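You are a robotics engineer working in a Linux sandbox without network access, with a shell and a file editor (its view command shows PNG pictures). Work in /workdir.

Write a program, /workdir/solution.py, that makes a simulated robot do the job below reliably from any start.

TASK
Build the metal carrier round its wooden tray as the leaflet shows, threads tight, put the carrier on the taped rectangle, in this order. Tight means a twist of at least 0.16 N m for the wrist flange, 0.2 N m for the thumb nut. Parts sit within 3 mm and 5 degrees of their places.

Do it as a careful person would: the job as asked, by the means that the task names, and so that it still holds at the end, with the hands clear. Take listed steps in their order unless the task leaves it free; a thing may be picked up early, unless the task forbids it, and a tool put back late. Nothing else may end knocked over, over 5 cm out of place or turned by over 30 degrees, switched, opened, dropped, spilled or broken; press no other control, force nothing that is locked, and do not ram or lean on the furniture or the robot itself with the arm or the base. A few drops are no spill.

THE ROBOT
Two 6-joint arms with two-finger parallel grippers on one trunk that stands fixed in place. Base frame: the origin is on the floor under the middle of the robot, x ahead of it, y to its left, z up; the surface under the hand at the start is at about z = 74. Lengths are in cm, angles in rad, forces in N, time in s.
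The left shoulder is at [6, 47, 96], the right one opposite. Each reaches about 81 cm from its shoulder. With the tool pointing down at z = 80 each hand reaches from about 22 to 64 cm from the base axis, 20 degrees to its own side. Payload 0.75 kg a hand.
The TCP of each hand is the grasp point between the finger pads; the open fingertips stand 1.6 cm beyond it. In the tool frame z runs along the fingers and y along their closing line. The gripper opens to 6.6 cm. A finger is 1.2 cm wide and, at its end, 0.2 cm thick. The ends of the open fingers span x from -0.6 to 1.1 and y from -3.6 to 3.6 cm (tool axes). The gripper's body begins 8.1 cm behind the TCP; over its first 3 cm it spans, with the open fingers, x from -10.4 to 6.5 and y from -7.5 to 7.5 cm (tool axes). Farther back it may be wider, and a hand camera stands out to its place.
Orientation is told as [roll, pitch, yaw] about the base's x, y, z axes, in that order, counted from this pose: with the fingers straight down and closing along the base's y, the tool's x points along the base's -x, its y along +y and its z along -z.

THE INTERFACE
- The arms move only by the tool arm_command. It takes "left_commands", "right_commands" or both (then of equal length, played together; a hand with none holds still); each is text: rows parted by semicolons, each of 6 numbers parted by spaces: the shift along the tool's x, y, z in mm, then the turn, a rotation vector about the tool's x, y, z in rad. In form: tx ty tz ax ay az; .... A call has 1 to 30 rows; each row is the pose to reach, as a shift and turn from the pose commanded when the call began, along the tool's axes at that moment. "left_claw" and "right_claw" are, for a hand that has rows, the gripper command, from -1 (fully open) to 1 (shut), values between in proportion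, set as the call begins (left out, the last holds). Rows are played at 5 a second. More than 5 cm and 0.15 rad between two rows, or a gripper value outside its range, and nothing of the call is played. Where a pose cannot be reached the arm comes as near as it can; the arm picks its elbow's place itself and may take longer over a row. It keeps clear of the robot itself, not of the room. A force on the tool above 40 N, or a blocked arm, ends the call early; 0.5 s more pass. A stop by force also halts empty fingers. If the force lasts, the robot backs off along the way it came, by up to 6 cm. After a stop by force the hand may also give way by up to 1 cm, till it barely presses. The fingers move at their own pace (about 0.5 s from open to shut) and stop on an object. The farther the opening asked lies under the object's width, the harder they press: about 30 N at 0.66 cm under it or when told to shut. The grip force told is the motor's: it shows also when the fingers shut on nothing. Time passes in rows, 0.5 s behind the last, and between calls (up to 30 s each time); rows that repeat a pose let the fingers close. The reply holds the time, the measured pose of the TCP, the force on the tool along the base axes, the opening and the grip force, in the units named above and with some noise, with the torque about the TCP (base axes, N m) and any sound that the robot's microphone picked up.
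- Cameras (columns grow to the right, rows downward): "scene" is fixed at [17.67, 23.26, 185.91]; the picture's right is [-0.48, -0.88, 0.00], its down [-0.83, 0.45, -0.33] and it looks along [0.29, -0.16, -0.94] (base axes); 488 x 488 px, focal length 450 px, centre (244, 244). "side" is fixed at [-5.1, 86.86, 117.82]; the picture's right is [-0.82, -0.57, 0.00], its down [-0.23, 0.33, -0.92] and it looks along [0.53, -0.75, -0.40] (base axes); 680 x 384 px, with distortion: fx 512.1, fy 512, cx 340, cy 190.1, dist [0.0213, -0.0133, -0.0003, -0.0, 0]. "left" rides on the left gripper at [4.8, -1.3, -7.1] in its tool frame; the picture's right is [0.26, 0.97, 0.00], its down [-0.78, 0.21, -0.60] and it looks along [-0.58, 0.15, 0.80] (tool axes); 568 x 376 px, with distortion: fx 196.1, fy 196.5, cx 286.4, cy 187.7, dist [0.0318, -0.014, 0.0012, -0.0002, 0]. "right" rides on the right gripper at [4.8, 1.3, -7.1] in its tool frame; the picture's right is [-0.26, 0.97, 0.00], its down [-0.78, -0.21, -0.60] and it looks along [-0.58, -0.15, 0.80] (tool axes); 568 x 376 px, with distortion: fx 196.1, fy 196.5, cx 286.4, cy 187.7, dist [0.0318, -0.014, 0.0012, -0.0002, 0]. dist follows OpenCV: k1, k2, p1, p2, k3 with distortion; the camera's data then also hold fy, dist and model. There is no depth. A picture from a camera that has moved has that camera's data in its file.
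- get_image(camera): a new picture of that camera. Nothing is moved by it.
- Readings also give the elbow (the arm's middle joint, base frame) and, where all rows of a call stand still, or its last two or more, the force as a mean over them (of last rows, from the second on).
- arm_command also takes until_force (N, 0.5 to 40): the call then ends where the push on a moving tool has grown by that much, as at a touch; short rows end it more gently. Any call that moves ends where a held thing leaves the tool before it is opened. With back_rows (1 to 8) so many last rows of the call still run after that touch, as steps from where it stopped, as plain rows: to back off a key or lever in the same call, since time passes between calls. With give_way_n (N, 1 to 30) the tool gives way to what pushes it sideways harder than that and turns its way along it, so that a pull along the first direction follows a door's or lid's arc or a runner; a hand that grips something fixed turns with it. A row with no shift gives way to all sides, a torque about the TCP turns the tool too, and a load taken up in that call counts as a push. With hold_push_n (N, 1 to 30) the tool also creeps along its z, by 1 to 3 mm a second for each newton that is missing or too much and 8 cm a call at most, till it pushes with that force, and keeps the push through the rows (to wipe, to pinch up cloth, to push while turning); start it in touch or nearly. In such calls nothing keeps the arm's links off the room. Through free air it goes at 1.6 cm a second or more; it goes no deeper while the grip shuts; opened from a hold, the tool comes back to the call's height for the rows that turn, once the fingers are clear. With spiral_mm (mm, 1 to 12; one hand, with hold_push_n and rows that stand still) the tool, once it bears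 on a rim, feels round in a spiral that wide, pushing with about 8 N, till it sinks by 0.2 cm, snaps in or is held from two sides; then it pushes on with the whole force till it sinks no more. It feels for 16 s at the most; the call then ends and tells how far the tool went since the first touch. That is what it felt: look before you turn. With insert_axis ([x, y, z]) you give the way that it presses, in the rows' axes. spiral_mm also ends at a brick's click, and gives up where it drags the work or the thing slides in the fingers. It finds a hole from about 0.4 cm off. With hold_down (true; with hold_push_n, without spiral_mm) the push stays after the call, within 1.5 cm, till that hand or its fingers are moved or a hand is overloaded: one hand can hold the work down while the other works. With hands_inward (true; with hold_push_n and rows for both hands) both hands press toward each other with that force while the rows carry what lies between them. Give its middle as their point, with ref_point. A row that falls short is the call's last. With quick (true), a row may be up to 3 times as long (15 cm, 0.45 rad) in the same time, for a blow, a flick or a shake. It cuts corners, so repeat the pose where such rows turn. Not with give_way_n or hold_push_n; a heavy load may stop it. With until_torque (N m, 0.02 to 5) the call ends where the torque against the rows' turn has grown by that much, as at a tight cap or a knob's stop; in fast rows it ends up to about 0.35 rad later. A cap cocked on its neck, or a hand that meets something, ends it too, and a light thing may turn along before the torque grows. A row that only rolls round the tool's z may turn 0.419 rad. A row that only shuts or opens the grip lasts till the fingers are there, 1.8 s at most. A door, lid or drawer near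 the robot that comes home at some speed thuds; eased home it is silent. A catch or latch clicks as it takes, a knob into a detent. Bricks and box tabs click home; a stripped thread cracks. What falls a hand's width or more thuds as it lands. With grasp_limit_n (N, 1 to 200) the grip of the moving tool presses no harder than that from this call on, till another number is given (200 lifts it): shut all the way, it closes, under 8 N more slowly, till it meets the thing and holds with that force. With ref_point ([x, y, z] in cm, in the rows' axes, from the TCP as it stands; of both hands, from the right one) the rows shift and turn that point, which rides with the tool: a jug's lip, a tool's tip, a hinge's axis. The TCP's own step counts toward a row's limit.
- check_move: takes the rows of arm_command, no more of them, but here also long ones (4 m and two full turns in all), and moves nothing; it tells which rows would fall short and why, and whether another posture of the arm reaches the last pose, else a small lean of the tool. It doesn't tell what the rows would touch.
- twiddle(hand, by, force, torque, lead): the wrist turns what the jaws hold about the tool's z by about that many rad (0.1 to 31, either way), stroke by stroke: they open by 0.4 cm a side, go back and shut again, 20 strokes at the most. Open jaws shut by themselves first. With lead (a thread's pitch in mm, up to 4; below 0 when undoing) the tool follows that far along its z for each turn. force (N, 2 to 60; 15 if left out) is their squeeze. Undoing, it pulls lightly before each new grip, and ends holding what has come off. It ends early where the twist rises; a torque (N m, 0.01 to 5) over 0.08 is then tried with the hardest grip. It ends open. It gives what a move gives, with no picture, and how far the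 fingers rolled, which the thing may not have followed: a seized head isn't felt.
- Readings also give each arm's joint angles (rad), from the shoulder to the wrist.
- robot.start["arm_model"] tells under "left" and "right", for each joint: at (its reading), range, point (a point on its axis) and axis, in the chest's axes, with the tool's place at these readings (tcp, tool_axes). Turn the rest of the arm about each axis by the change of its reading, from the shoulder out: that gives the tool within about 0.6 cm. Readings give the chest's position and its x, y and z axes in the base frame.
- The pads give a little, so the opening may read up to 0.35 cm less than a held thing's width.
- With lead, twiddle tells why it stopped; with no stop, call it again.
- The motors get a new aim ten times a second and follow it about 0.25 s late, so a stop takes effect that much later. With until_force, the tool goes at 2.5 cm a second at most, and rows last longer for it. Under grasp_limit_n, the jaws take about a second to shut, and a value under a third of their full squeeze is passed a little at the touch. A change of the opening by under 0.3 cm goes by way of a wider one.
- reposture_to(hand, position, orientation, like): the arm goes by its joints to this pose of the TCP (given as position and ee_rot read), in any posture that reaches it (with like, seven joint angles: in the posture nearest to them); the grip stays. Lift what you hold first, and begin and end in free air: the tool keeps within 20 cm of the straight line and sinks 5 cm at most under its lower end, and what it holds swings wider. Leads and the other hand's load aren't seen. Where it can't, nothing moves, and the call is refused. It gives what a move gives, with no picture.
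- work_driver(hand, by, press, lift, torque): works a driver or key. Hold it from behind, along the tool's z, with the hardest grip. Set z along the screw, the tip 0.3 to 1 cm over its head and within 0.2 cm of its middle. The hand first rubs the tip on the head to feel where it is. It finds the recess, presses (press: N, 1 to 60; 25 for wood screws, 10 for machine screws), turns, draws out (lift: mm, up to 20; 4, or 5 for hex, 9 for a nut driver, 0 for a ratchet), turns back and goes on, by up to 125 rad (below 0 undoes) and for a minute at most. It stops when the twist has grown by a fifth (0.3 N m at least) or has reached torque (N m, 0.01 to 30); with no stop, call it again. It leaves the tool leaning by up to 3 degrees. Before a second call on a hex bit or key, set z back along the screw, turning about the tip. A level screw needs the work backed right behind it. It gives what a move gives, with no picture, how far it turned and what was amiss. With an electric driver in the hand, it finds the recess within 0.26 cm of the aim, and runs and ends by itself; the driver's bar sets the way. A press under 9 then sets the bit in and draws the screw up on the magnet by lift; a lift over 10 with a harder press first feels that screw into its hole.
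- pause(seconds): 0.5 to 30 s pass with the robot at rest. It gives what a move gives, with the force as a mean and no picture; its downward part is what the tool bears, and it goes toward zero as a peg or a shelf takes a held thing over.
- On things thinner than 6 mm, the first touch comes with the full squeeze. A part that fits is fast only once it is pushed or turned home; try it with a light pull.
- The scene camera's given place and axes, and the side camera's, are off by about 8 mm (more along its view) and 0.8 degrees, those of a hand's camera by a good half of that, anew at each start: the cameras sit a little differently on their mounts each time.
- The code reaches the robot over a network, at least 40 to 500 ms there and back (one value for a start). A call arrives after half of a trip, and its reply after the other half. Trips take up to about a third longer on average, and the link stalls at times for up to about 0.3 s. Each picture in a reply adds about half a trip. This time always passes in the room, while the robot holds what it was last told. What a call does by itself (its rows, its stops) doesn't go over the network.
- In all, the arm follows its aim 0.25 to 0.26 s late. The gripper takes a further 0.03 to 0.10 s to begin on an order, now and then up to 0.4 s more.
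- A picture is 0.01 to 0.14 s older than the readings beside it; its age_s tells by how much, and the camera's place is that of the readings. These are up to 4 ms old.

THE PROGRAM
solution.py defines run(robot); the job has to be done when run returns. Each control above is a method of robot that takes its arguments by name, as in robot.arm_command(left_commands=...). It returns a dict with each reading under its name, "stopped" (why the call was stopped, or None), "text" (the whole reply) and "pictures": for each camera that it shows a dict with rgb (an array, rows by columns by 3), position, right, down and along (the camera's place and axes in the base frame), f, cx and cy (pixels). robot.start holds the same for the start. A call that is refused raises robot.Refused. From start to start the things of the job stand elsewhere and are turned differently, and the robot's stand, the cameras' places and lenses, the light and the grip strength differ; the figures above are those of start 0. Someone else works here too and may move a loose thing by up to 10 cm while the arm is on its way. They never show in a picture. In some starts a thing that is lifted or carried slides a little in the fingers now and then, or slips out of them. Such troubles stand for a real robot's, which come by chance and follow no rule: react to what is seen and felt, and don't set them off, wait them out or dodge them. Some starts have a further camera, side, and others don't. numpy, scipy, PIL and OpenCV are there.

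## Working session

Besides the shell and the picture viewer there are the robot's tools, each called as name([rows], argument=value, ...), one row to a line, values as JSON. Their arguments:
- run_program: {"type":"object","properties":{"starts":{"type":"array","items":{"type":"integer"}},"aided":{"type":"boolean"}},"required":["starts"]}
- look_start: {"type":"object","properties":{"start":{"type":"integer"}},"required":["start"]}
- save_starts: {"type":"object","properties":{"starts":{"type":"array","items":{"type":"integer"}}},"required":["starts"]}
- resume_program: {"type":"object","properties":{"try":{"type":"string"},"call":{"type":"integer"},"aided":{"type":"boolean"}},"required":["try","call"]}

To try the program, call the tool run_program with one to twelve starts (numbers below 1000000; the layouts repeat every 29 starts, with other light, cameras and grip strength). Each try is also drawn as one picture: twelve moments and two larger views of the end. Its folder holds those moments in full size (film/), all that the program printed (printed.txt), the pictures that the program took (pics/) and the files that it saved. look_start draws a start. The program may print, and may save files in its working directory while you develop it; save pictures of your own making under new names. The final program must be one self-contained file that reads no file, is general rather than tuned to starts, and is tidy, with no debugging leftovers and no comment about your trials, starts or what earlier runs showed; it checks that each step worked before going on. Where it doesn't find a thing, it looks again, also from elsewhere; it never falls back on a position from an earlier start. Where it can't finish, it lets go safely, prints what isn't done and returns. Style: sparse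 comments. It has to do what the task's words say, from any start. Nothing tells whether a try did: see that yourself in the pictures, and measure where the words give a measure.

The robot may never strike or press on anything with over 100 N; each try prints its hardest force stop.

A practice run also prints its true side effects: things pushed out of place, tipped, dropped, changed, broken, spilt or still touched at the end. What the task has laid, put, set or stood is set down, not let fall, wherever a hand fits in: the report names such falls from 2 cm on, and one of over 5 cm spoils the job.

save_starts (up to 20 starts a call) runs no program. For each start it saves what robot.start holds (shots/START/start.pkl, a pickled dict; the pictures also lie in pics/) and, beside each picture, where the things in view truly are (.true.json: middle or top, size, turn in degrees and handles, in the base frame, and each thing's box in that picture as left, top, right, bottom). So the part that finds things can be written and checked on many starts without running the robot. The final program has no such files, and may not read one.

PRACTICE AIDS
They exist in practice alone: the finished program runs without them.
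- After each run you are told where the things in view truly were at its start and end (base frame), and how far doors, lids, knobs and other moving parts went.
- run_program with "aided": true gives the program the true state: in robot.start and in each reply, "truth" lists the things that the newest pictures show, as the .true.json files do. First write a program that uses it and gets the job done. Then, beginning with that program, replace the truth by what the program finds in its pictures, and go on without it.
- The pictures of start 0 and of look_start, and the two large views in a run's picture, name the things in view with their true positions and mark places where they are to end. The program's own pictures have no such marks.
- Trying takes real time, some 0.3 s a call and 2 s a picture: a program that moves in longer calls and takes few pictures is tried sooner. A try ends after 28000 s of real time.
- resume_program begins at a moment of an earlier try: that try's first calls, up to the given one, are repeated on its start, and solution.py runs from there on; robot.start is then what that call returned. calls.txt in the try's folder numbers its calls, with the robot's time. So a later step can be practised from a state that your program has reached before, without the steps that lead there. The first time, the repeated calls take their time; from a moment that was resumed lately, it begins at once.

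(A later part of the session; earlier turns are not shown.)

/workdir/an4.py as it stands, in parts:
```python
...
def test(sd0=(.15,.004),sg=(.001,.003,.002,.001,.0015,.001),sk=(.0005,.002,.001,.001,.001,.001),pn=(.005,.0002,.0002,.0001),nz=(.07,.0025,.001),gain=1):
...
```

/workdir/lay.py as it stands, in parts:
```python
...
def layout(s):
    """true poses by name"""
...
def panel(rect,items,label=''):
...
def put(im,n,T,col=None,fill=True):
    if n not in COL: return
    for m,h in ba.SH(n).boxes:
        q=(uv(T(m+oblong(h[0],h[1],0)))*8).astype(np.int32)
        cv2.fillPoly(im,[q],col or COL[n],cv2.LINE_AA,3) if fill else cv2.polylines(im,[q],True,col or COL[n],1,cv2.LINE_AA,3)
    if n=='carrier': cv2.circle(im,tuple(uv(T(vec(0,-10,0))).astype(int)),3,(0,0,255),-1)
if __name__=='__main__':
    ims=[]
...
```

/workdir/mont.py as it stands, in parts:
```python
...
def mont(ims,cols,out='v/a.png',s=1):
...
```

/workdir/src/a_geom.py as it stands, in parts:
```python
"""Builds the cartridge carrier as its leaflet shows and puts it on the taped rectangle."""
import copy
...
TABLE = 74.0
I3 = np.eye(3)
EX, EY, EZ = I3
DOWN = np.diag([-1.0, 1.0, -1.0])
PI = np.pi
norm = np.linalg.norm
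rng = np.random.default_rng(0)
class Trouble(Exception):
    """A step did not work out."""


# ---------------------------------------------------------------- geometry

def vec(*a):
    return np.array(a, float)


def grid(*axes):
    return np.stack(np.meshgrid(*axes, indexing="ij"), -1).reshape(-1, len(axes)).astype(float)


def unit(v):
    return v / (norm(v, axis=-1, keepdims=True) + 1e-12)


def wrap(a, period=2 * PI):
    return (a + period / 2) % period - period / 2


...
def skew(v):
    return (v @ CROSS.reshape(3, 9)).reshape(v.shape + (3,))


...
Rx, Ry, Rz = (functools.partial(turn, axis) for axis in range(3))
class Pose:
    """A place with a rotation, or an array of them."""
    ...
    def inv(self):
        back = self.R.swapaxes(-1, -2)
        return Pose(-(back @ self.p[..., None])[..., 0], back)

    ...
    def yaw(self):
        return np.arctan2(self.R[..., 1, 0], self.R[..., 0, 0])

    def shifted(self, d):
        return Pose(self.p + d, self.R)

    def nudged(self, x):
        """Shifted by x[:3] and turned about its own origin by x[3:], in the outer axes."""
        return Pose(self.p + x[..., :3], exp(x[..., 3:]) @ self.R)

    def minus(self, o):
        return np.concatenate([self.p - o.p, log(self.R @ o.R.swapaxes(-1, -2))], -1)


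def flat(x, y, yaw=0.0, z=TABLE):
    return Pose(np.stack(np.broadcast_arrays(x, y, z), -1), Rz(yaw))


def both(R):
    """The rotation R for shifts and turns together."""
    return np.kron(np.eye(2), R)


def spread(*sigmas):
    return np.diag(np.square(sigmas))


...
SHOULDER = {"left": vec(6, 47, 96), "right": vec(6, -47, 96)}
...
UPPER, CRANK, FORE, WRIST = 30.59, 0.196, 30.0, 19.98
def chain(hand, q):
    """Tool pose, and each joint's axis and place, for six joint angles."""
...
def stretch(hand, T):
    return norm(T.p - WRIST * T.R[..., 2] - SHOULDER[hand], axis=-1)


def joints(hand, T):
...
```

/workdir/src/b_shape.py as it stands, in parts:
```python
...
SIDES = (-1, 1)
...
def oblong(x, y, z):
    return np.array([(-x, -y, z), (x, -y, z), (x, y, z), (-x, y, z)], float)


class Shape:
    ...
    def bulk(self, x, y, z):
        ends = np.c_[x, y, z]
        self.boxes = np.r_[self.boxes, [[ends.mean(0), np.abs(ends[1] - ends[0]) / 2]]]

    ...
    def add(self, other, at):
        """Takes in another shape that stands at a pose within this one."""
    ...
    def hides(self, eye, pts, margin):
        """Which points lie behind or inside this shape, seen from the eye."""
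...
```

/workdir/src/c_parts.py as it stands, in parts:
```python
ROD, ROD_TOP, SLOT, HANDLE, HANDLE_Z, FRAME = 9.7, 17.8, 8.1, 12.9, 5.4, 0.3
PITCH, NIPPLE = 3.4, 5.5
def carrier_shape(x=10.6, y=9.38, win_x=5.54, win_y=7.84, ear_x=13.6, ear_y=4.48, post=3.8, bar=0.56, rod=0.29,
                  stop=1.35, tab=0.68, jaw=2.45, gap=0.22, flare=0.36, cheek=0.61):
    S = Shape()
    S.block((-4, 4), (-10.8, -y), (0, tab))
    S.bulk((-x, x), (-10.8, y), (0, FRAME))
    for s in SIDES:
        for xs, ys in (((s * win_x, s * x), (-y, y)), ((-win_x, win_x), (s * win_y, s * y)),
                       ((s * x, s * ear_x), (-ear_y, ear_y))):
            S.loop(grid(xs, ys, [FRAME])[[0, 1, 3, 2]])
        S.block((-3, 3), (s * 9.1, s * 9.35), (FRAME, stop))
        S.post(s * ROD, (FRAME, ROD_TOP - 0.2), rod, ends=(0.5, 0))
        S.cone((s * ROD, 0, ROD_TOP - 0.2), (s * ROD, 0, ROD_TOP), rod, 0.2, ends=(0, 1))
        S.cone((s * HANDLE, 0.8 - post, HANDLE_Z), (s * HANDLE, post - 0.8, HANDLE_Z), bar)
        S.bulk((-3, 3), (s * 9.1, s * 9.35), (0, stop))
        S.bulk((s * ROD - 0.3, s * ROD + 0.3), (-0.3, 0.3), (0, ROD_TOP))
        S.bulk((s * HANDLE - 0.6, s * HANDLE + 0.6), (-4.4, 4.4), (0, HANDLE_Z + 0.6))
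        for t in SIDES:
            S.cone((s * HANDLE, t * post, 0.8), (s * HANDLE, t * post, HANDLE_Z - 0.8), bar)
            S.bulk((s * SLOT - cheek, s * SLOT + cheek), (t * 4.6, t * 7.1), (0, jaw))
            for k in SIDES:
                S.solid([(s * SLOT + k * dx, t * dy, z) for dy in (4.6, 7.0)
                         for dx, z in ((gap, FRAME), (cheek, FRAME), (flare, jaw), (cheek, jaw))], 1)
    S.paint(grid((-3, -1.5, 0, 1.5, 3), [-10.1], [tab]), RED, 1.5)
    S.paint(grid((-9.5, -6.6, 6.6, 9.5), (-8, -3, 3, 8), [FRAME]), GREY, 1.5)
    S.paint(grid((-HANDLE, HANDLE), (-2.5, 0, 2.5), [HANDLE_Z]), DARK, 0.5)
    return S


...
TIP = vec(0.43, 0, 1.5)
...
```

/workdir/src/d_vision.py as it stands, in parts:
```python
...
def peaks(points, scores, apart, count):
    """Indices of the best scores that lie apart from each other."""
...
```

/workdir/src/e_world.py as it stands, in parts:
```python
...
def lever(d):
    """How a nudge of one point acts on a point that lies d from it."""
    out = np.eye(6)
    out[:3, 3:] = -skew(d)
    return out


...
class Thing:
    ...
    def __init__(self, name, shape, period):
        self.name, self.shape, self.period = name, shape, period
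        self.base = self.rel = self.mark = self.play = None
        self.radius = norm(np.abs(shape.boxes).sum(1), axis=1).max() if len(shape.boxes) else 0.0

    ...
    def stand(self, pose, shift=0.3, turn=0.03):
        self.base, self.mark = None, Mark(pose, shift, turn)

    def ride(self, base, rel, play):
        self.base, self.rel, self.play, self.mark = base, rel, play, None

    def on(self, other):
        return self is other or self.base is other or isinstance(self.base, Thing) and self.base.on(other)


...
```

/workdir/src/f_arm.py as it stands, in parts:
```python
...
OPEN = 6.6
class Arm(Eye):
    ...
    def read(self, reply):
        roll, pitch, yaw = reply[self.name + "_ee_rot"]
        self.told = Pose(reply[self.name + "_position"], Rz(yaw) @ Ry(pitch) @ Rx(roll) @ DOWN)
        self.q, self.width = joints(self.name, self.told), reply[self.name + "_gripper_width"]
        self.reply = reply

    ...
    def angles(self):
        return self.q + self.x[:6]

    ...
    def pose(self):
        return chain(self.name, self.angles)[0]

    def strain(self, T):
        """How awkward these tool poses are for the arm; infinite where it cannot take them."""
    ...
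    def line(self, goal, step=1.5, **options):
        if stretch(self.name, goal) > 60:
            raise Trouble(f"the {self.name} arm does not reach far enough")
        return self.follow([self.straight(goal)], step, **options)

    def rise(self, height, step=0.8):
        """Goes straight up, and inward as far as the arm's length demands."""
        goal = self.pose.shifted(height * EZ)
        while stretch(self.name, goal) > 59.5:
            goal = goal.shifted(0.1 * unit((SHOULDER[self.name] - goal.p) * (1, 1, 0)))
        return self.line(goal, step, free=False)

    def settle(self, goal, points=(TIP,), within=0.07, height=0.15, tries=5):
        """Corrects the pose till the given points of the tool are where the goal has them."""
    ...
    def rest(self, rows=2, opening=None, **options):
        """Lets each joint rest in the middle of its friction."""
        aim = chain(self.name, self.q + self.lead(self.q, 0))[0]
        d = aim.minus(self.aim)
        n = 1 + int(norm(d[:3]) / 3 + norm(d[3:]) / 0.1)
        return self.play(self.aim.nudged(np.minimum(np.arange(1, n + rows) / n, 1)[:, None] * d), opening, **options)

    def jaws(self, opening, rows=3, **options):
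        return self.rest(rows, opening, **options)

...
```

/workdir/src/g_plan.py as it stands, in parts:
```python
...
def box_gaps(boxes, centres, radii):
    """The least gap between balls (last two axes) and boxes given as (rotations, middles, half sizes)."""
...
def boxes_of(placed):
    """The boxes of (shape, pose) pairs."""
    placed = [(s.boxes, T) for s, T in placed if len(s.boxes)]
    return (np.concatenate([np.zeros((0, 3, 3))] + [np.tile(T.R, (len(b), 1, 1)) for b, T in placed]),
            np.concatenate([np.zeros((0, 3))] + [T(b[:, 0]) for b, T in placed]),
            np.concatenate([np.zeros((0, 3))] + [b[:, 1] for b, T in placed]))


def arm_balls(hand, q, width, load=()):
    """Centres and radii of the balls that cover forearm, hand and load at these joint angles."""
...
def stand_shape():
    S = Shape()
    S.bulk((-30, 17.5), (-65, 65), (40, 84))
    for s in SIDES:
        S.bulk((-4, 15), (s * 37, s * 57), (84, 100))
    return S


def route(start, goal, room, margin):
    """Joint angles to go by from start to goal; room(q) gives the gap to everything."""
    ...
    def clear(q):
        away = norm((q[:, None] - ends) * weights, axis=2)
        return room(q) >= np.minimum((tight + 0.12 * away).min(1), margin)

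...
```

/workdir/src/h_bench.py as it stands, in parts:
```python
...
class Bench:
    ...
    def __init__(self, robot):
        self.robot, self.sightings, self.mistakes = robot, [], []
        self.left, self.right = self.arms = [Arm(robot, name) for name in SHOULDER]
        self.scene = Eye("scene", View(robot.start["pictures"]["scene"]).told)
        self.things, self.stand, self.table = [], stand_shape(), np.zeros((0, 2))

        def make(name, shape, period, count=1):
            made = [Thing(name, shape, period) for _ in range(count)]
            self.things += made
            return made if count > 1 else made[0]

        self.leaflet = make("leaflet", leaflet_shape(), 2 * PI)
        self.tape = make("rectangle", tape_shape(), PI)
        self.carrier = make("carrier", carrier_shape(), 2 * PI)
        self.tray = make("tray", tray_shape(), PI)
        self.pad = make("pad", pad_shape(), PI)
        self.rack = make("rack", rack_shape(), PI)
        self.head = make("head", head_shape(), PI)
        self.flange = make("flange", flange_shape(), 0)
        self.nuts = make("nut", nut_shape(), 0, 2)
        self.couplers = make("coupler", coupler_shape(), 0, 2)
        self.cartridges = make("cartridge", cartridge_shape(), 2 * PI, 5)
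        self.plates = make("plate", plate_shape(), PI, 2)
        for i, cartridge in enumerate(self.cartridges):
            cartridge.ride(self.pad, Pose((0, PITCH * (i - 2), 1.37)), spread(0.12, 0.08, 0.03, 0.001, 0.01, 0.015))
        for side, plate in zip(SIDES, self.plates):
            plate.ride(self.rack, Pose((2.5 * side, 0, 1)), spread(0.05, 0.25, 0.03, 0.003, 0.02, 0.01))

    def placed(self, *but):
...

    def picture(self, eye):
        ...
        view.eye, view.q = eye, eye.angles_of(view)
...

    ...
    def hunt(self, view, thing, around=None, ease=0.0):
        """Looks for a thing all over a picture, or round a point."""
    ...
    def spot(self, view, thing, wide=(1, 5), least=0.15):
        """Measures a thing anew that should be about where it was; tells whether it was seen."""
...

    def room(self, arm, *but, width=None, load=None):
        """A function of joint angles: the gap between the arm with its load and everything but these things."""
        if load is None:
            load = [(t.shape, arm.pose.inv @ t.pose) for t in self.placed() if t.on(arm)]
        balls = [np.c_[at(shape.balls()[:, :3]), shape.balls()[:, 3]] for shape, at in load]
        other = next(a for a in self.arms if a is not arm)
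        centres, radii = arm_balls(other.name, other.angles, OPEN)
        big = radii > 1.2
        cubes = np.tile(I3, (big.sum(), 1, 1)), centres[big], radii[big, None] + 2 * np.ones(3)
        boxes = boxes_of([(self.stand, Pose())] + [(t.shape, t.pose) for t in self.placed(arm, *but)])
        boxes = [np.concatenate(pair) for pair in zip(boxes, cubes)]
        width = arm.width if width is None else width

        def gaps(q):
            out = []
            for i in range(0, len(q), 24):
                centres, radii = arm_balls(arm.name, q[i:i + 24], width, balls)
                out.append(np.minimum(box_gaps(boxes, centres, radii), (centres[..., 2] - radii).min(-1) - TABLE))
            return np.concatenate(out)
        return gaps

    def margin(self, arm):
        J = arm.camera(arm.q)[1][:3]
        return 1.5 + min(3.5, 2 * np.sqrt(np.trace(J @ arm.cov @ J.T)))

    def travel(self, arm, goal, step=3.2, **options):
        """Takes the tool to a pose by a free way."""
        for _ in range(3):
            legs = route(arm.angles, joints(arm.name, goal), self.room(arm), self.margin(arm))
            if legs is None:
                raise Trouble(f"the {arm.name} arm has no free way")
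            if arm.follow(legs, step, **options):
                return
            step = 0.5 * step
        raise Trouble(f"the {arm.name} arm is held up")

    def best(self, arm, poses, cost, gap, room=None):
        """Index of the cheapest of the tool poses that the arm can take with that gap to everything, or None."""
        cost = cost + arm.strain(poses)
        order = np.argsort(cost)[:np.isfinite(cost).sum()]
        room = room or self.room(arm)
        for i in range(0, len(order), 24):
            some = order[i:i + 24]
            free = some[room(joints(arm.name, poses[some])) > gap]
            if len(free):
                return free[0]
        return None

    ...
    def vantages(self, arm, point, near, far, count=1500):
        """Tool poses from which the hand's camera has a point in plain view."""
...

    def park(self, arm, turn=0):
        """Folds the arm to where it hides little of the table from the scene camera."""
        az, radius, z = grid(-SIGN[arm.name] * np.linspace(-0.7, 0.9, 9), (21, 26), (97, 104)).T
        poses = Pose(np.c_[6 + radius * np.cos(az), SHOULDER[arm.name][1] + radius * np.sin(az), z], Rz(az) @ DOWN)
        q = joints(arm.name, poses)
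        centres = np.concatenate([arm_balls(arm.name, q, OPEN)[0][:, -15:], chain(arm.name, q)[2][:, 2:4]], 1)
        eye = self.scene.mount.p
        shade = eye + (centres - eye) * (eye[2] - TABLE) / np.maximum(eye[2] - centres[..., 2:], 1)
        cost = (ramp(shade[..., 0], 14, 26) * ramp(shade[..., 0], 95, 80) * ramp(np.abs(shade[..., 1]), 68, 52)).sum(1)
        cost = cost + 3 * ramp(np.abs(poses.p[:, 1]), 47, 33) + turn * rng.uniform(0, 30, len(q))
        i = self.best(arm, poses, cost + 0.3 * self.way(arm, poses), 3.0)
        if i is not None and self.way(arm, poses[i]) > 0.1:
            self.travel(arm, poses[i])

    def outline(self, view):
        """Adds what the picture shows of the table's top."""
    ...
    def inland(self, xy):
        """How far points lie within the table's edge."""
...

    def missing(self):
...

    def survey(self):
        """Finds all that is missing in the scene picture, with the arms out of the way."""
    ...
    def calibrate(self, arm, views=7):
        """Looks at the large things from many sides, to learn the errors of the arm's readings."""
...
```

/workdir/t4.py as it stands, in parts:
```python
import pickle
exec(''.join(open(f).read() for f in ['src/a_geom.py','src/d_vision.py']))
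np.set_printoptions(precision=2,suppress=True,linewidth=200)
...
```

View /workdir/v/a.png

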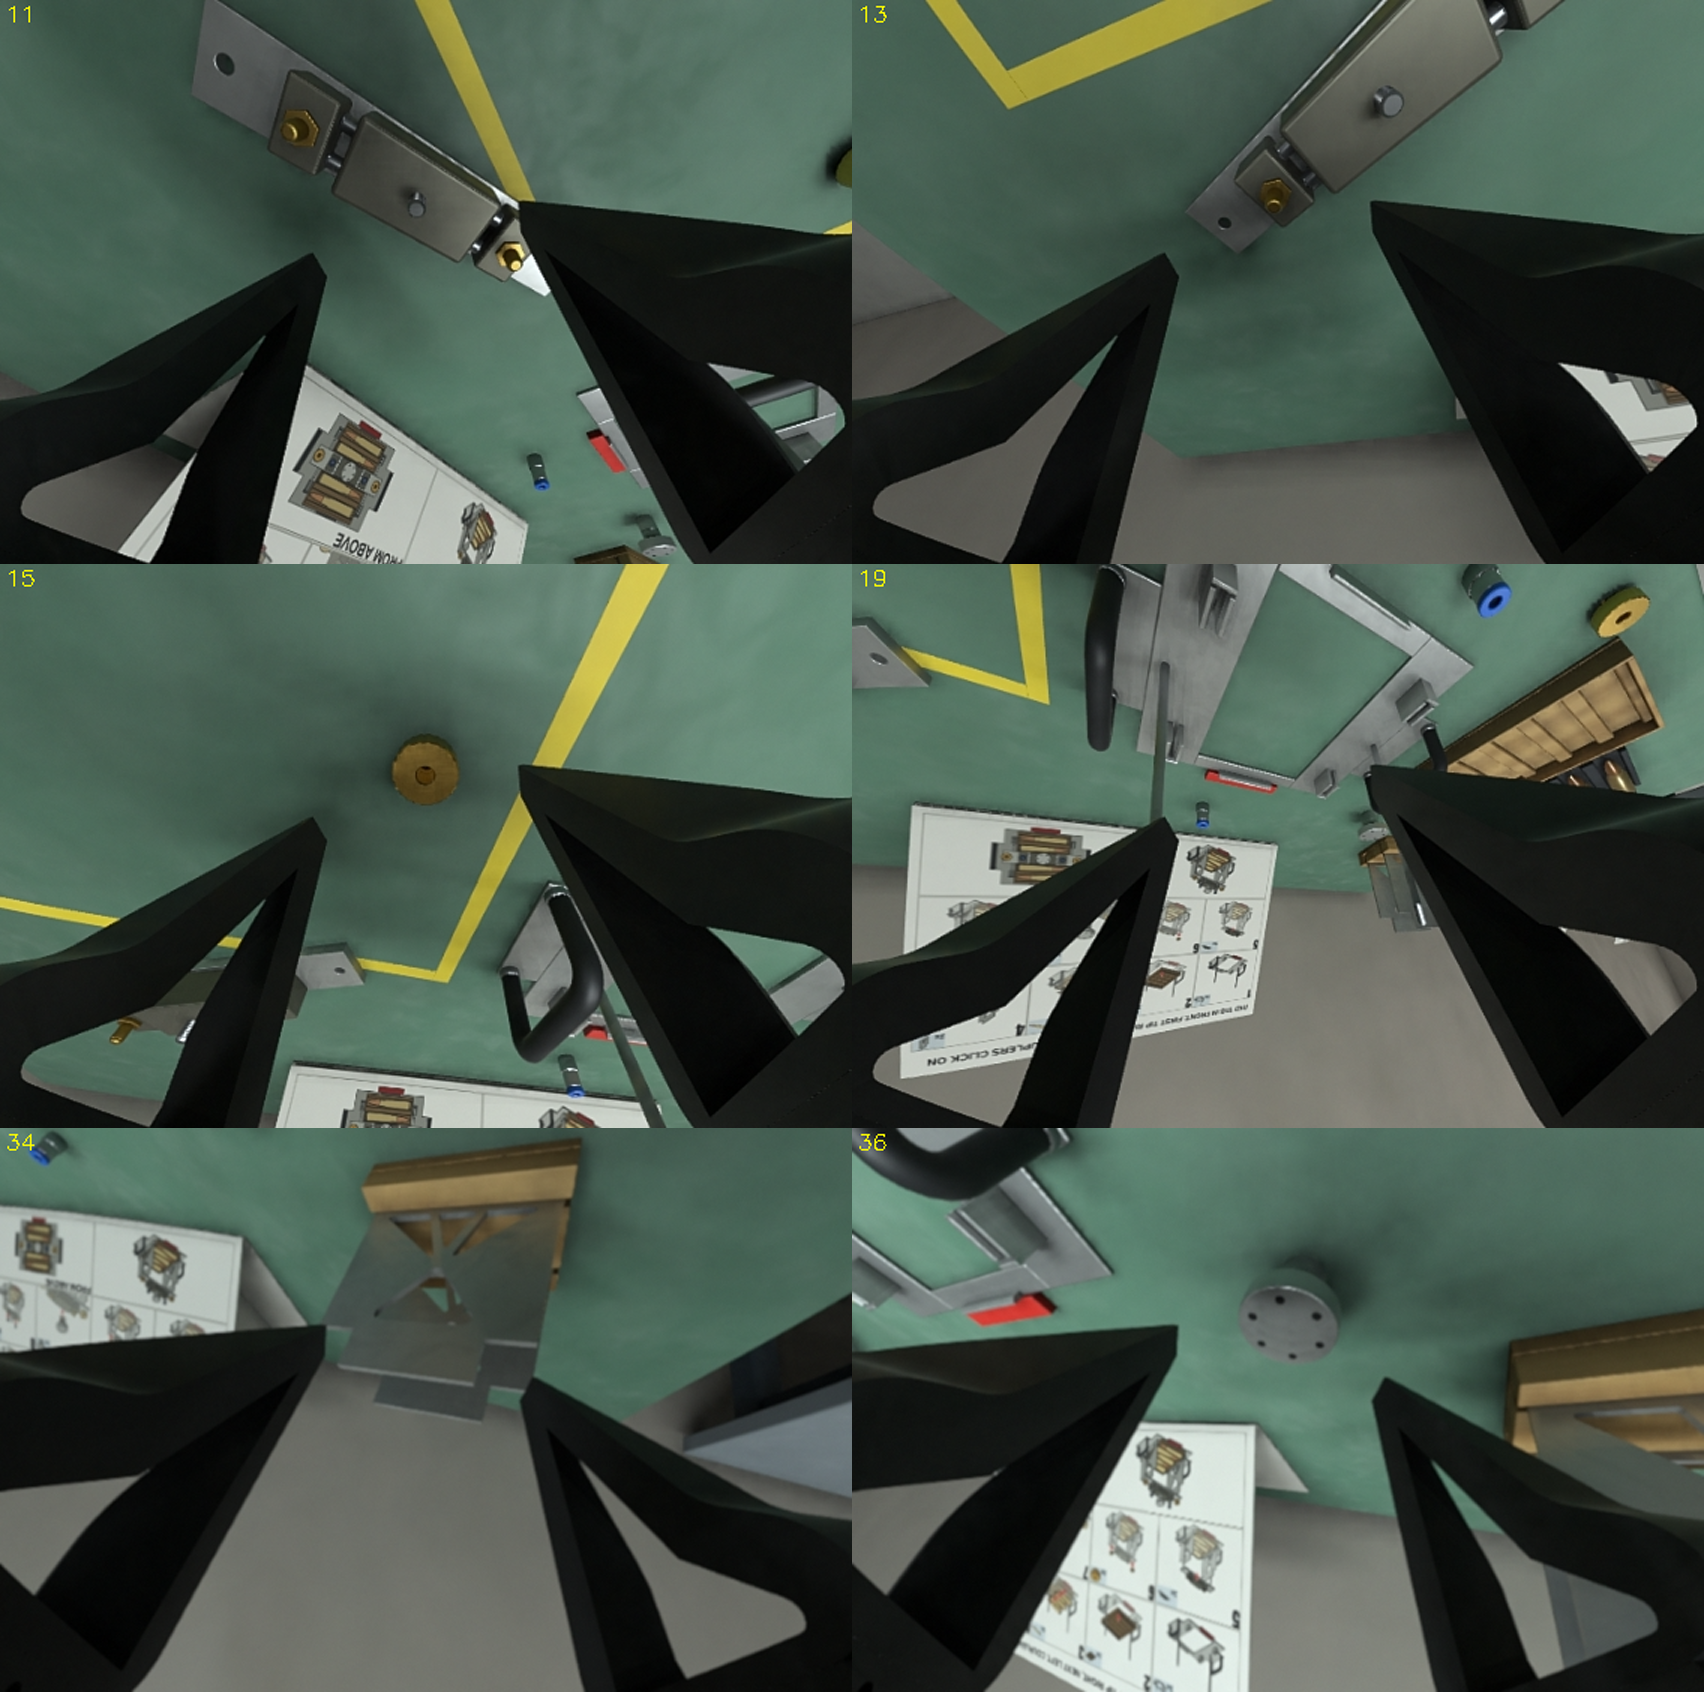

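```bash
cd /workdir && cat > src/i_hands.py <<'E'


# ---------------------------------------------------------------- taking and putting

class Grips:
    """Ways to hold a thing: tool poses in its frame that bring a point of the pads to one of the given points.

    A grip with a skew shuts askew on a flat thing, which then swings into line with the pads, as in held.
    """

    def __init__(self, points, yaws, leans, width, gape, above, skews=(0,), pad=TIP, extra=0.0, release=None):
        k, yaw, lean, self.skew = grid(range(len(points)), yaws, np.radians(leans), np.radians(skews)).T
        points, level = np.array(points, float)[k.astype(int)], Rz(yaw) @ Ry(lean)
        self.pose, self.held = (Pose(points - R @ pad, R) for R in (level @ Rx(self.skew) @ DOWN, level @ DOWN))
        self.cost = extra + 2 * lean ** 2 + 20 * np.abs(self.skew)
        self.width, self.gape, self.above, self.release = width, gape, above, release or gape

    def __getitem__(self, i):
        some = copy.copy(self)
        some.pose, some.held, some.cost, some.skew = self.pose[i], self.held[i], self.cost[i], self.skew[i]
        return some


ENDS, ACROSS, ROUND = (0, PI), (-PI / 2, PI / 2), np.arange(24) * PI / 12
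LEANS, FAR = np.arange(-45, 46, 15), (-30, -15, 15, 25, 35, 42, 48, 54, 59)
AXIS, NEAR_TIP = vec(0, 0, 1.5), vec(0.43, 0, 1.1)
GRIPS = {
    "tray": [Grips([(0, s * 8.745, 1.65) for s in SIDES], ENDS, LEANS, 0.35, 1.4, 1.2, pad=NEAR_TIP)],
    "cartridge": [Grips([(x, 0, -0.05) for x in (-0.8, -2, -3.2, 0.2)], ENDS, LEANS, 1.85, 2.9, 1.4,
                        pad=vec(0.43, 0, 1.3), release=2.3)],
    "plate": [Grips([(0, s * 2.8, 14.15) for s in SIDES], ACROSS, LEANS, 0.38, 2.2, 1.9,
                    (0, -6, 6, -12, 12, -18, 18, -24, 24, -29, 29), vec(0.43, 0, 0.65))],
    "head": [Grips([(0, 0, 2.0)], ENDS, LEANS, 3.55, 5.2, 3.2, pad=vec(0.43, 0, 0.7))],
    "nut": [Grips([(0, 0, 0.35)], ROUND, [0], 2.45, 3.8, 1.4, pad=AXIS, release=3.3)],
    "flange": [Grips([(0, 0, 1.9)], ROUND, [0], 4.1, 5.6, 1.9, pad=AXIS)],
    "coupler": [Grips([(0, 0, 0.8)], ROUND, [0], 1.45, 3.0, 2.3, pad=vec(0.3, 0, 1.5))],
}
FETCHING = {
    "head": [Grips([(0, 0, 4.0)], ROUND, FAR[2:], 0.55, 2.0, 1.3, pad=NEAR_TIP, extra=8)],
    "nut": [Grips([(0, 0, 1.0)], ROUND, FAR, 2.45, 3.8, 1.4, pad=NEAR_TIP)],
    "flange": [Grips([(0, 0, 3.1)], ROUND, FAR, 4.1, 5.6, 1.7, pad=vec(0.43, 0, 0.8))],
    "coupler": [Grips([(0, 0, z) for z in (2.0, 2.6)], ROUND, FAR, 1.4, 3.0, 1.7, pad=vec(0.43, 0, 0.9))],
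}
IN_HAND = spread(0.1, 0.05, 0.1, 0.01, 0.02, 0.01)


class Hands(Bench):
    """Picks things up, sets them down, and passes them over the table from arm to arm."""

    def holding(self, arm):
        return next((t for t in self.things if t.base is arm), None)

    def effort(self, arm, poses, height):
        return np.maximum(arm.strain(poses), arm.strain(poses.shifted(height * EZ)))

    def passable(self, arm, room, poses, height):
        """Which tool poses the hand can come down to from that height."""
        free = np.ones(len(poses.p), bool)
        for h in (0, 0.4 * height, height):
            if free.any():
                free[free] = room(joints(arm.name, poses[free].shifted(h * EZ))) > -0.03
        return free

    def usable(self, arm, thing, grips, pose):
        """Those of the grips by which an arm can take a thing at that pose, with their cost."""
        grips = grips[:]
        grips.cost = grips.cost + self.effort(arm, pose @ grips.pose, grips.above + 1)
        grips = grips[np.argsort(grips.cost)[:min(120, np.isfinite(grips.cost).sum())]]
        room = self.room(arm, thing, width=grips.gape, load=())
        return grips[self.passable(arm, room, pose @ grips.pose, grips.above + 1)]

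    def landing(self, arm, thing, grips, targets, height, extra=0.0):
        """Cost, grip and index of the cheapest way to put a thing, held by one of the grips, at one of the targets."""
        k, g = grid(range(len(targets.p)), range(len(grips.cost))).T.astype(int)
        poses = targets[k] @ grips.held[g]
        cost = grips.cost[g] + (extra + np.zeros(len(targets.p)))[k] + self.effort(arm, poses, height)
        order = np.argsort(cost)[:min(480, np.isfinite(cost).sum())]
        room = self.room(arm, thing, width=grips.release, load=())
        for some in np.split(order, range(24, len(order), 24)):
            for i in some[self.passable(arm, room, poses[some], height)]:
                return cost[i], grips[g[i]], k[i]
        return np.inf, None, None

    def transfer(self, arm, thing, targets, height, pose=None):
        """Cost and grip of the cheapest way to take a thing straight to one of the targets."""
        grips = self.usable(arm, thing, GRIPS[thing.name][0], pose or thing.pose)
        return self.landing(arm, thing, grips if thing.period else grips[:1], targets, height)[:2]

    def measure(self, view, thing):
        """Measures a thing anew, after what it rides on."""
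        if isinstance(thing.base, Thing):
            try:
                self.measure(view, thing.base)
            except Unseen:
                pass
        if not self.spot(view, thing, least=0.06):
            raise Unseen(thing)

    def come_to(self, arm, thing, grip):
        """Brings the open fingers round a thing."""
        if abs(arm.width - grip.gape) > 0.2:
            arm.jaws(grip.gape)
        self.travel(arm, (thing.pose @ grip.pose).shifted((grip.above + 1.6) * EZ))
        for _ in range(3):
            before = thing.pose @ grip.pose
            self.measure(self.picture(arm), thing)
            goal = thing.pose @ grip.pose
            room = self.room(arm, thing.base is None and thing, width=grip.gape, load=())
            if not np.isfinite(arm.strain(goal)) or room(joints(arm.name, goal)[None])[0] < -0.3:
                raise Trouble(f"the {thing.name} has to be taken another way")
            over = goal.shifted(grip.above * EZ)
            if norm(goal.p - before.p) < 0.25 and arm.pose.p[2] < over.p[2] + 0.6:
                break
            arm.line(over, 0.8)
        arm.settle(over, within=0.15, height=0.4, tries=2)
        if not arm.line(goal, 0.6, free=False) or arm.pose.p[2] > goal.p[2] + 0.4:
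            raise Trouble(f"the fingers do not get round the {thing.name}")
        arm.settle(goal, within=0.1, tries=3)

    def take(self, arm, thing, grip, lift):
        self.come_to(arm, thing, grip)
        arm.grip, pose = grip, thing.pose
        arm.jaws(0, 8 if grip.skew else 5, grasp_limit_n=8 if grip.skew else 200)
        if not -0.35 < arm.width - grip.width < 0.3 + 2 * abs(grip.skew):
            raise Trouble(f"the fingers miss the {thing.name}")
        rel = arm.pose.inv @ pose
        rel = grip.held.inv if grip.skew else rel.shifted(-rel(grip.held(TIP))[1] * EY)
        play = lever(rel.p - TIP) @ (IN_HAND * (1 if thing.period else 0.3)) @ lever(rel.p - TIP).T
        thing.ride(arm, rel, play)
        if grip.skew:
            arm.rise(lift - 1, 0.4)
            arm.jaws(0, 4, grasp_limit_n=200)
            arm.line((pose @ grip.held).shifted((lift + 0.5) * EZ - 8 * abs(grip.skew) * unit(
                (pose.p - SHOULDER[arm.name]) * (1, 1, 0))), 0.8, free=False) if False else None
        else:
            arm.rise(lift, 0.6)
        self.check_hold(arm)
        self.measure(self.picture(arm), thing)

    def check_hold(self, arm):
        thing = self.holding(arm)
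        if thing and arm.width < 0.6 * arm.grip.width:
            thing.lose()
            raise Trouble(f"the {thing.name} has slipped out")

    def let_go(self, arm, opening, height):
        arm.jaws(opening, 4, grasp_limit_n=200)
        arm.rise(height)

    def set_down(self, arm, target):
        thing = self.holding(arm)
        self.travel(arm, (target @ thing.rel.inv).shifted(2.2 * EZ))
        self.check_hold(arm)
        self.measure(self.picture(arm), thing)
        goal = target @ thing.rel.inv
        arm.line(goal.shifted(0.8 * EZ), 0.8)
        arm.line(goal.shifted(-0.25 * EZ), 0.35, free=False)
        thing.stand(thing.pose)
        self.let_go(arm, arm.grip.gape, arm.grip.above + 1.5)
        self.measure(self.picture(arm), thing)

    def free_spots(self, thing, keep_out=()):
        """Poses at which a thing would stand clear of the table's edge, of the other things and of these shapes."""
        lo, hi = self.table.min(0), self.table.max(0)
        at = grid(np.arange(lo[0], hi[0], 2.0), np.arange(lo[1], hi[1], 2.0), np.arange(0, thing.period or 0.1, PI / 12))
        at = at[np.min([norm(at[:, :2] - s[:2], axis=1) for s in SHOULDER.values()], 0) < 66]
        spots, balls = flat(*at.T), thing.shape.balls()
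        balls = balls[balls[:, 2] < balls[:, 2].min() + 0.1]
        balls = balls[np.abs(balls[:, 1]) > balls[:, 1].max() - 0.1]
        spots = spots[(self.inland(spots(balls[:, :3])) - balls[:, 3]).min(1) > 1.5]
        boxes = boxes_of([(t.shape, t.pose) for t in self.placed(thing, *self.arms)] + list(keep_out))
        gaps = [box_gaps(boxes, spots[i:i + 300](balls[:, :3]), balls[:, 3]) for i in range(0, len(spots.p), 300)]
        return spots[np.concatenate(gaps) > 2]

    def relay(self, thing, taker, suits=lambda pose: True, keep_out=()):
        """Moves a thing over the table to where the taker gets it best, or else nearer to that arm."""
        spots, final = self.free_spots(thing, keep_out), GRIPS[thing.name][0]
        final = final if thing.period else final[::6]
        distance = norm((spots.p - SHOULDER[taker.name])[:, :2], axis=1)
        spots, distance = spots[distance < 74], distance[distance < 74]
        worth = np.min([g.cost + taker.strain(spots @ g.pose) for g in final], 0)
        worth = np.minimum(worth + 0.02 * norm(spots.p - thing.pose.p, axis=1), 10 + distance / 5)
        movers = [(arm, self.usable(arm, thing, grips, thing.pose))
                  for arm in self.arms for grips in GRIPS[thing.name] + FETCHING.get(thing.name, [])]
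        plans = []
        for arm, grips in movers:
            if not len(grips.cost):
                continue
            grips = grips[np.sort(np.unique(grips.held.R[:, 2].round(2), axis=0, return_index=True)[1])[:4]] \
                if not thing.period else grips[:8]
            turns = Pose(R=Rz(np.arange(0, 2 * PI - 0.01, thing.period or PI / 6)))
            near = norm((spots.p - SHOULDER[arm.name])[:, :2], axis=1) < 73
            cost = np.full(len(worth), np.inf)
            order = np.flatnonzero(near)[np.argsort(worth[near])[:500]]
            cost[order] = np.min([g.cost + arm.strain(spots[order][:, None] @ turns @ g.held) for g in grips], (0, 2))
            plans += [(worth[i] + 0.4 * cost[i], i, arm, grips, turns) for i in order if np.isfinite(cost[i])]
        tried, fallback = [], None
        for _, i, arm, grips, turns in sorted(plans, key=lambda plan: plan[0]):
            mark = np.r_[spots.p[i, :2], 8 * spots.yaw[i], 9 * (arm is taker)]
            if any(norm(mark - other) < 3.5 for other in tried):
                continue
            tried.append(mark)
            _, grip, k = self.landing(arm, thing, grips, spots[i] @ turns, 2.5)
            if grip and suits(spots[i]):
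                fallback = arm, grip, spots[i] @ turns[k]
                break
            if grip and not fallback and norm(spots.p[i] - thing.pose.p) > 6:
                fallback = arm, grip, spots[i] @ turns[k]
            if len(tried) > 60:
                break
        if not fallback:
            raise Trouble(f"the {thing.name} cannot be fetched")
        arm, grip, target = fallback
        self.make_way(arm)
        self.take(arm, thing, grip, 3)
        self.set_down(arm, target)

    def make_way(self, arm):
        """Parks the other arm."""
        self.park(next(a for a in self.arms if a is not arm))
E
```

```text
(no output)
```

```bash
cd /workdir && python - <<'E'
def sub(f,a,b,n=1):
    s=open(f).read(); assert a in s,(f,a); open(f,'w').write(s.replace(a,b) if n==0 else s.replace(a,b,n))
sub('src/a_geom.py','''    """A step did not work out."""
''','''    """A step did not work out."""


class Unseen(Trouble):
    def __init__(self, thing):
        super().__init__(f"the {thing.name} is not where it should be")
        self.thing = thing
''')
sub('src/c_parts.py','''        S.bulk((s * HANDLE - 0.6, s * HANDLE + 0.6), (-4.4, 4.4), (0, HANDLE_Z + 0.6))
        for t in SIDES:
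''','''        S.bulk((s * HANDLE - 0.5, s * HANDLE + 0.5), (-4.3, 4.3), (HANDLE_Z - 0.5, HANDLE_Z + 0.5))
        for t in SIDES:
            S.bulk((s * HANDLE - 0.6, s * HANDLE + 0.6), (t * 3.2, t * 4.4), (0, HANDLE_Z))
''')
sub('src/e_world.py','''        self.base = self.rel = self.mark = self.play = None
''','''        self.base = self.rel = self.mark = self.play = self.last = None
''')
sub('src/e_world.py','''    def on(self, other):''','''    def lose(self):
        self.last = self.pose.p
        self.base = self.mark = None

    def on(self, other):''')
sub('src/h_bench.py','''        self.things, self.stand, self.table = [], stand_shape(), np.zeros((0, 2))
''','''        self.things, self.stand, self.table = [], stand_shape(), np.zeros((0, 2))
        self.parked = set()
''')
a=open('src/h_bench.py').read()
i=a.index('    def room(self'); j=a.index('    def margin(self')
a=a[:i]+'''    def other(self, arm):
        return next(a for a in self.arms if a is not arm)

    def room(self, arm, *but, width=None):
        """A function of joint angles: the gap between the arm and everything but these things.

        With a width it is for an empty hand opened so far, and the other arm is taken to be out of the way.
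        """
        boxes = boxes_of([(self.stand, Pose())] + [(t.shape, t.pose) for t in self.placed(arm, *but)])
        balls = []
        if width is None:
            width = arm.width
            balls = [np.c_[(arm.pose.inv @ t.pose)(t.shape.balls()[:, :3]), t.shape.balls()[:, 3]]
                     for t in self.placed() if t.on(arm)]
            centres, radii = arm_balls(self.other(arm).name, self.other(arm).angles, OPEN)
            big = radii > 1.2
            cubes = np.tile(I3, (big.sum(), 1, 1)), centres[big], radii[big, None] + 2 * np.ones(3)
            boxes = [np.concatenate(pair) for pair in zip(boxes, cubes)]

        def gaps(q):
            out = [np.zeros(0)]
            for i in range(0, len(q), 24):
                centres, radii = arm_balls(arm.name, q[i:i + 24], width, balls)
                out.append(np.minimum(box_gaps(boxes, centres, radii), (centres[..., 2] - radii).min(-1) - TABLE))
            return np.concatenate(out)
        return gaps

'''+a[j:]
i=a.index('    def travel(self'); j=a.index('    def best(self')
a=a[:i]+'''    def go(self, arm, goal, step=3.2):
        """Takes the tool to a pose by a free way."""
        self.parked.discard(arm)
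        for _ in range(3):
            legs = route(arm.angles, joints(arm.name, goal), self.room(arm), self.margin(arm))
            if legs is None:
                raise Trouble(f"the {arm.name} arm has no free way")
            if arm.follow(legs, step):
                return
            self.check_hold(arm)
            step = 0.5 * step
        raise Trouble(f"the {arm.name} arm is held up")

    def travel(self, arm, goal):
        if self.other(arm) not in self.parked:
            self.park(self.other(arm))
        self.go(arm, goal, 2.4 if self.holding(arm) else 3.2)

    def holding(self, arm):
        return next((t for t in self.things if t.base is arm), None)

    def check_hold(self, arm):
        thing = self.holding(arm)
        if thing and arm.width < 0.6 * arm.grip.width:
            thing.lose()
            raise Trouble(f"the {thing.name} has slipped out")

'''+a[j:]
a=a.replace('''            self.travel(arm, poses[i])

    def outline''','''            self.go(arm, poses[i])
        self.parked.add(arm)

    def outline''')
a=a.replace('''    def best(self, arm, poses, cost, gap, room=None):''','''    def best(self, arm, poses, cost, gap):''').replace("room = room or self.room(arm)","room = self.room(arm)")
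a+='''
    def look(self, point, near=16, far=26, arms=None):
        """A picture of a point from the hand that gets there more easily, or None."""
        arms = sorted(arms or self.arms, key=lambda a: norm(point - SHOULDER[a.name]) + 10 * (a in self.parked))
        for more, arm in itertools.product((0, 10), arms):
            poses = self.vantages(arm, point, near + more, far + more)
            eyes = poses(arm.mount.p)
            cost = self.way(arm, poses) + 4 * (1 - unit(eyes - point)[:, 2])
            for t in self.placed():
                if len(t.shape.boxes) and t.radius > 5 and 2 < norm((t.pose.p - point)[:2]) < 30:
                    cost += 6 * t.shape.hides(t.pose.inv(point + 3 * EZ), t.pose.inv(eyes), 0.3)
            k = self.best(arm, poses, cost, self.margin(arm) + 0.5)
            if k is not None:
                self.travel(arm, poses[k])
                return self.picture(arm)
        return None

    def confirm(self, thing):
        """Tells whether a close look shows a thing where it is thought to be."""
        for _ in range(2):
            view = self.look(thing.pose.p + EZ, 14 + thing.radius, 22 + thing.radius)
            if view and self.spot(view, thing, least=0.25):
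                return True
        return False

    def search(self, thing):
        """Views that may show a thing: round its last place, from the scene camera, then all over the table."""
        for _ in range(2 * (thing.last is not None)):
            yield self.look(np.r_[thing.last[:2] + rng.normal(size=2), TABLE], 24, 34)
        for turn in range(2):
            for arm in self.arms:
                self.park(arm, turn)
            yield self.picture(self.scene)
        for x, y in grid((34, 58), (0, 26, 52, -26, -52)):
            yield self.look(vec(x, y, TABLE), 28, 38)

    def find(self, thing):
        for ease in (0.0, 0.15):
            for view in filter(None, self.search(thing)):
                if self.hunt(view, thing, ease=ease):
                    if self.confirm(thing):
                        return
                    self.mistakes.append((thing, thing.pose.p))
                    thing.mark = None
        raise Trouble(f"the {thing.name} is nowhere to be seen")
'''
open('src/h_bench.py','w').write(a)
E
cat > src/i_hands.py <<'E'


# ---------------------------------------------------------------- taking and putting

class Grips:
    """Ways to hold a thing: tool poses in its frame that bring a point of the pads to one of the given points.

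    Shut with a skew on a flat thing, the pads bring it into line with them once it is free: that is held.
    """

    def __init__(self, points, yaws, leans, width, gape, above, pad, skews=(0,), askew=20.0, extra=0.0, release=None):
        k, yaw, lean, self.skew = grid(range(len(points)), yaws, np.radians(leans), np.radians(skews)).T
        points, canted = np.array(points, float)[k.astype(int)], Rz(yaw) @ Rx(self.skew)
        self.pose, self.held = (Pose(points - R @ pad, R) for R in (canted @ Ry(lean) @ DOWN, Rz(yaw) @ Ry(lean) @ DOWN))
        self.up, self.cost = canted[:, :, 2], extra + 2 * lean ** 2 + askew * np.abs(self.skew)
        self.width, self.gape, self.above, self.pad, self.release = width, gape, above, pad, release or gape

    def __getitem__(self, i):
        some = copy.copy(self)
        for name in ("pose", "held", "up", "cost", "skew"):
            setattr(some, name, getattr(self, name)[i])
        return some

    def over(self, pose, height):
        return pose @ self.pose.shifted(height * self.up)


ENDS, ACROSS, ROUND = (0, PI), (-PI / 2, PI / 2), np.arange(24) * PI / 12
LEANS, FAR = np.arange(-45, 46, 15), (-30, -15, 15, 25, 35, 42, 48, 54, 59)
GRIPS = {
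    "carrier": Grips([(s * HANDLE, 0, HANDLE_Z) for s in SIDES], ACROSS, LEANS[1:-1], 0.95, 3.0, 2.2, vec(0.3, 0, 0.3),
                     np.outer(SIDES, (28, 37, 46, 55)).ravel(), 1.0),
    "tray": Grips([(0, s * 8.745, 1.65) for s in SIDES], ENDS, LEANS, 0.35, 1.4, 1.4, vec(0.43, 0, 1.1)),
    "cartridge": Grips([(x, 0, -0.05) for x in (-0.8, -2, -3.2, 0.2)], ENDS, LEANS, 1.85, 2.9, 1.6, vec(0.43, 0, 1.3),
                       release=2.3),
    "plate": Grips([(0, s * 2.8, 14.15) for s in SIDES], ACROSS, LEANS, 0.38, 2.2, 2.1, vec(0.43, 0, 0.65),
                   (0, -6, 6, -12, 12, -18, 18, -24, 24, -29, 29)),
    "head": Grips([(0, 0, 2.0)], ENDS, LEANS, 3.55, 5.2, 3.2, vec(0.43, 0, 0.7)),
    "nut": Grips([(0, 0, 1.0)], ROUND, [0], 2.45, 3.8, 1.6, vec(0, 0, 0.85), release=3.3),
    "flange": Grips([(0, 0, 3.1)], ROUND, [0], 4.1, 5.6, 2.1, vec(0, 0, 0.3)),
    "coupler": Grips([(0, 0, 1.8)], ROUND, [0], 1.45, 3.0, 2.5, vec(0.3, 0, 0.5)),
}
FETCHING = {
    "head": Grips([(0, 0, 4.0)], ROUND, FAR[2:], 0.55, 2.0, 1.5, vec(0.43, 0, 1.1), extra=8),
    "nut": Grips([(0, 0, 1.0)], ROUND, FAR, 2.45, 3.8, 1.6, vec(0.43, 0, 1.1)),
    "flange": Grips([(0, 0, 3.1)], ROUND, FAR, 4.1, 5.6, 1.9, vec(0.43, 0, 0.8)),
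    "coupler": Grips([(0, 0, z) for z in (2.0, 2.6)], ROUND, FAR, 1.4, 3.0, 1.9, vec(0.43, 0, 0.9)),
}
IN_HAND = spread(0.1, 0.05, 0.1, 0.01, 0.02, 0.01)


def variants(thing):
    """The turns about the upright that leave a thing as it is."""
    return Pose(R=Rz(np.arange(0, 2 * PI - 0.01, thing.period or PI / 12)))


class Hands(Bench):
    """Picks things up, sets them down, and passes them over the table from arm to arm."""

    def effort(self, arm, poses, height):
        return np.maximum(arm.strain(poses), arm.strain(poses.shifted(height * EZ)))

    def passable(self, arm, room, poses, way):
        """Which tool poses the hand can come to from that far off."""
        free, way = np.ones(len(poses.p), bool), way + 0 * poses.p
        for share in (0, 0.4, 1):
            free[free] = room(joints(arm.name, poses[free].shifted(share * way[free]))) > -0.03
        return free

    def usable(self, arm, thing, grips, pose):
        """Those of the grips by which an arm can take a thing at that pose, the cheapest first."""
        grips, height = grips[:], grips.above + 1
        grips.cost = grips.cost + self.effort(arm, pose @ grips.pose, height)
        grips = grips[np.argsort(grips.cost)[:min(160, np.isfinite(grips.cost).sum())]]
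        room = self.room(arm, *[thing] * (thing is not self.carrier), width=grips.gape)
        return grips[self.passable(arm, room, pose @ grips.pose, height * grips.up @ pose.R.T)]

    def landing(self, arm, thing, grips, targets, height):
        """Cost, grip and target of the cheapest way to put a thing, held by one of the grips, at one of the targets."""
        k, g = grid(range(len(targets.p)), range(len(grips.cost))).T.astype(int)
        poses = targets[k] @ grips.held[g]
        cost = grips.cost[g] + self.effort(arm, poses, height)
        order = np.argsort(cost)[:np.isfinite(cost).sum()]
        room = self.room(arm, thing, width=grips.release)
        for some in np.split(order, range(24, len(order), 24)):
            for i in some[self.passable(arm, room, poses[some], height * EZ)]:
                return cost[i], grips[g[i]], k[i]
        return np.inf, None, None

    def transfer(self, arm, thing, targets, height, pose=None):
        """Cost and grip of the cheapest way to take a thing straight to one of the targets."""
        grips = self.usable(arm, thing, GRIPS[thing.name], pose or thing.pose)
        return self.landing(arm, thing, grips if thing.period else grips[:1], targets, height)[:2]

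    def measure(self, view, thing):
        """Measures a thing anew, after what it rides on."""
        for base in (thing.base and getattr(thing.base, "base", None), thing.base):
            if isinstance(base, Thing):
                self.spot(view, base)
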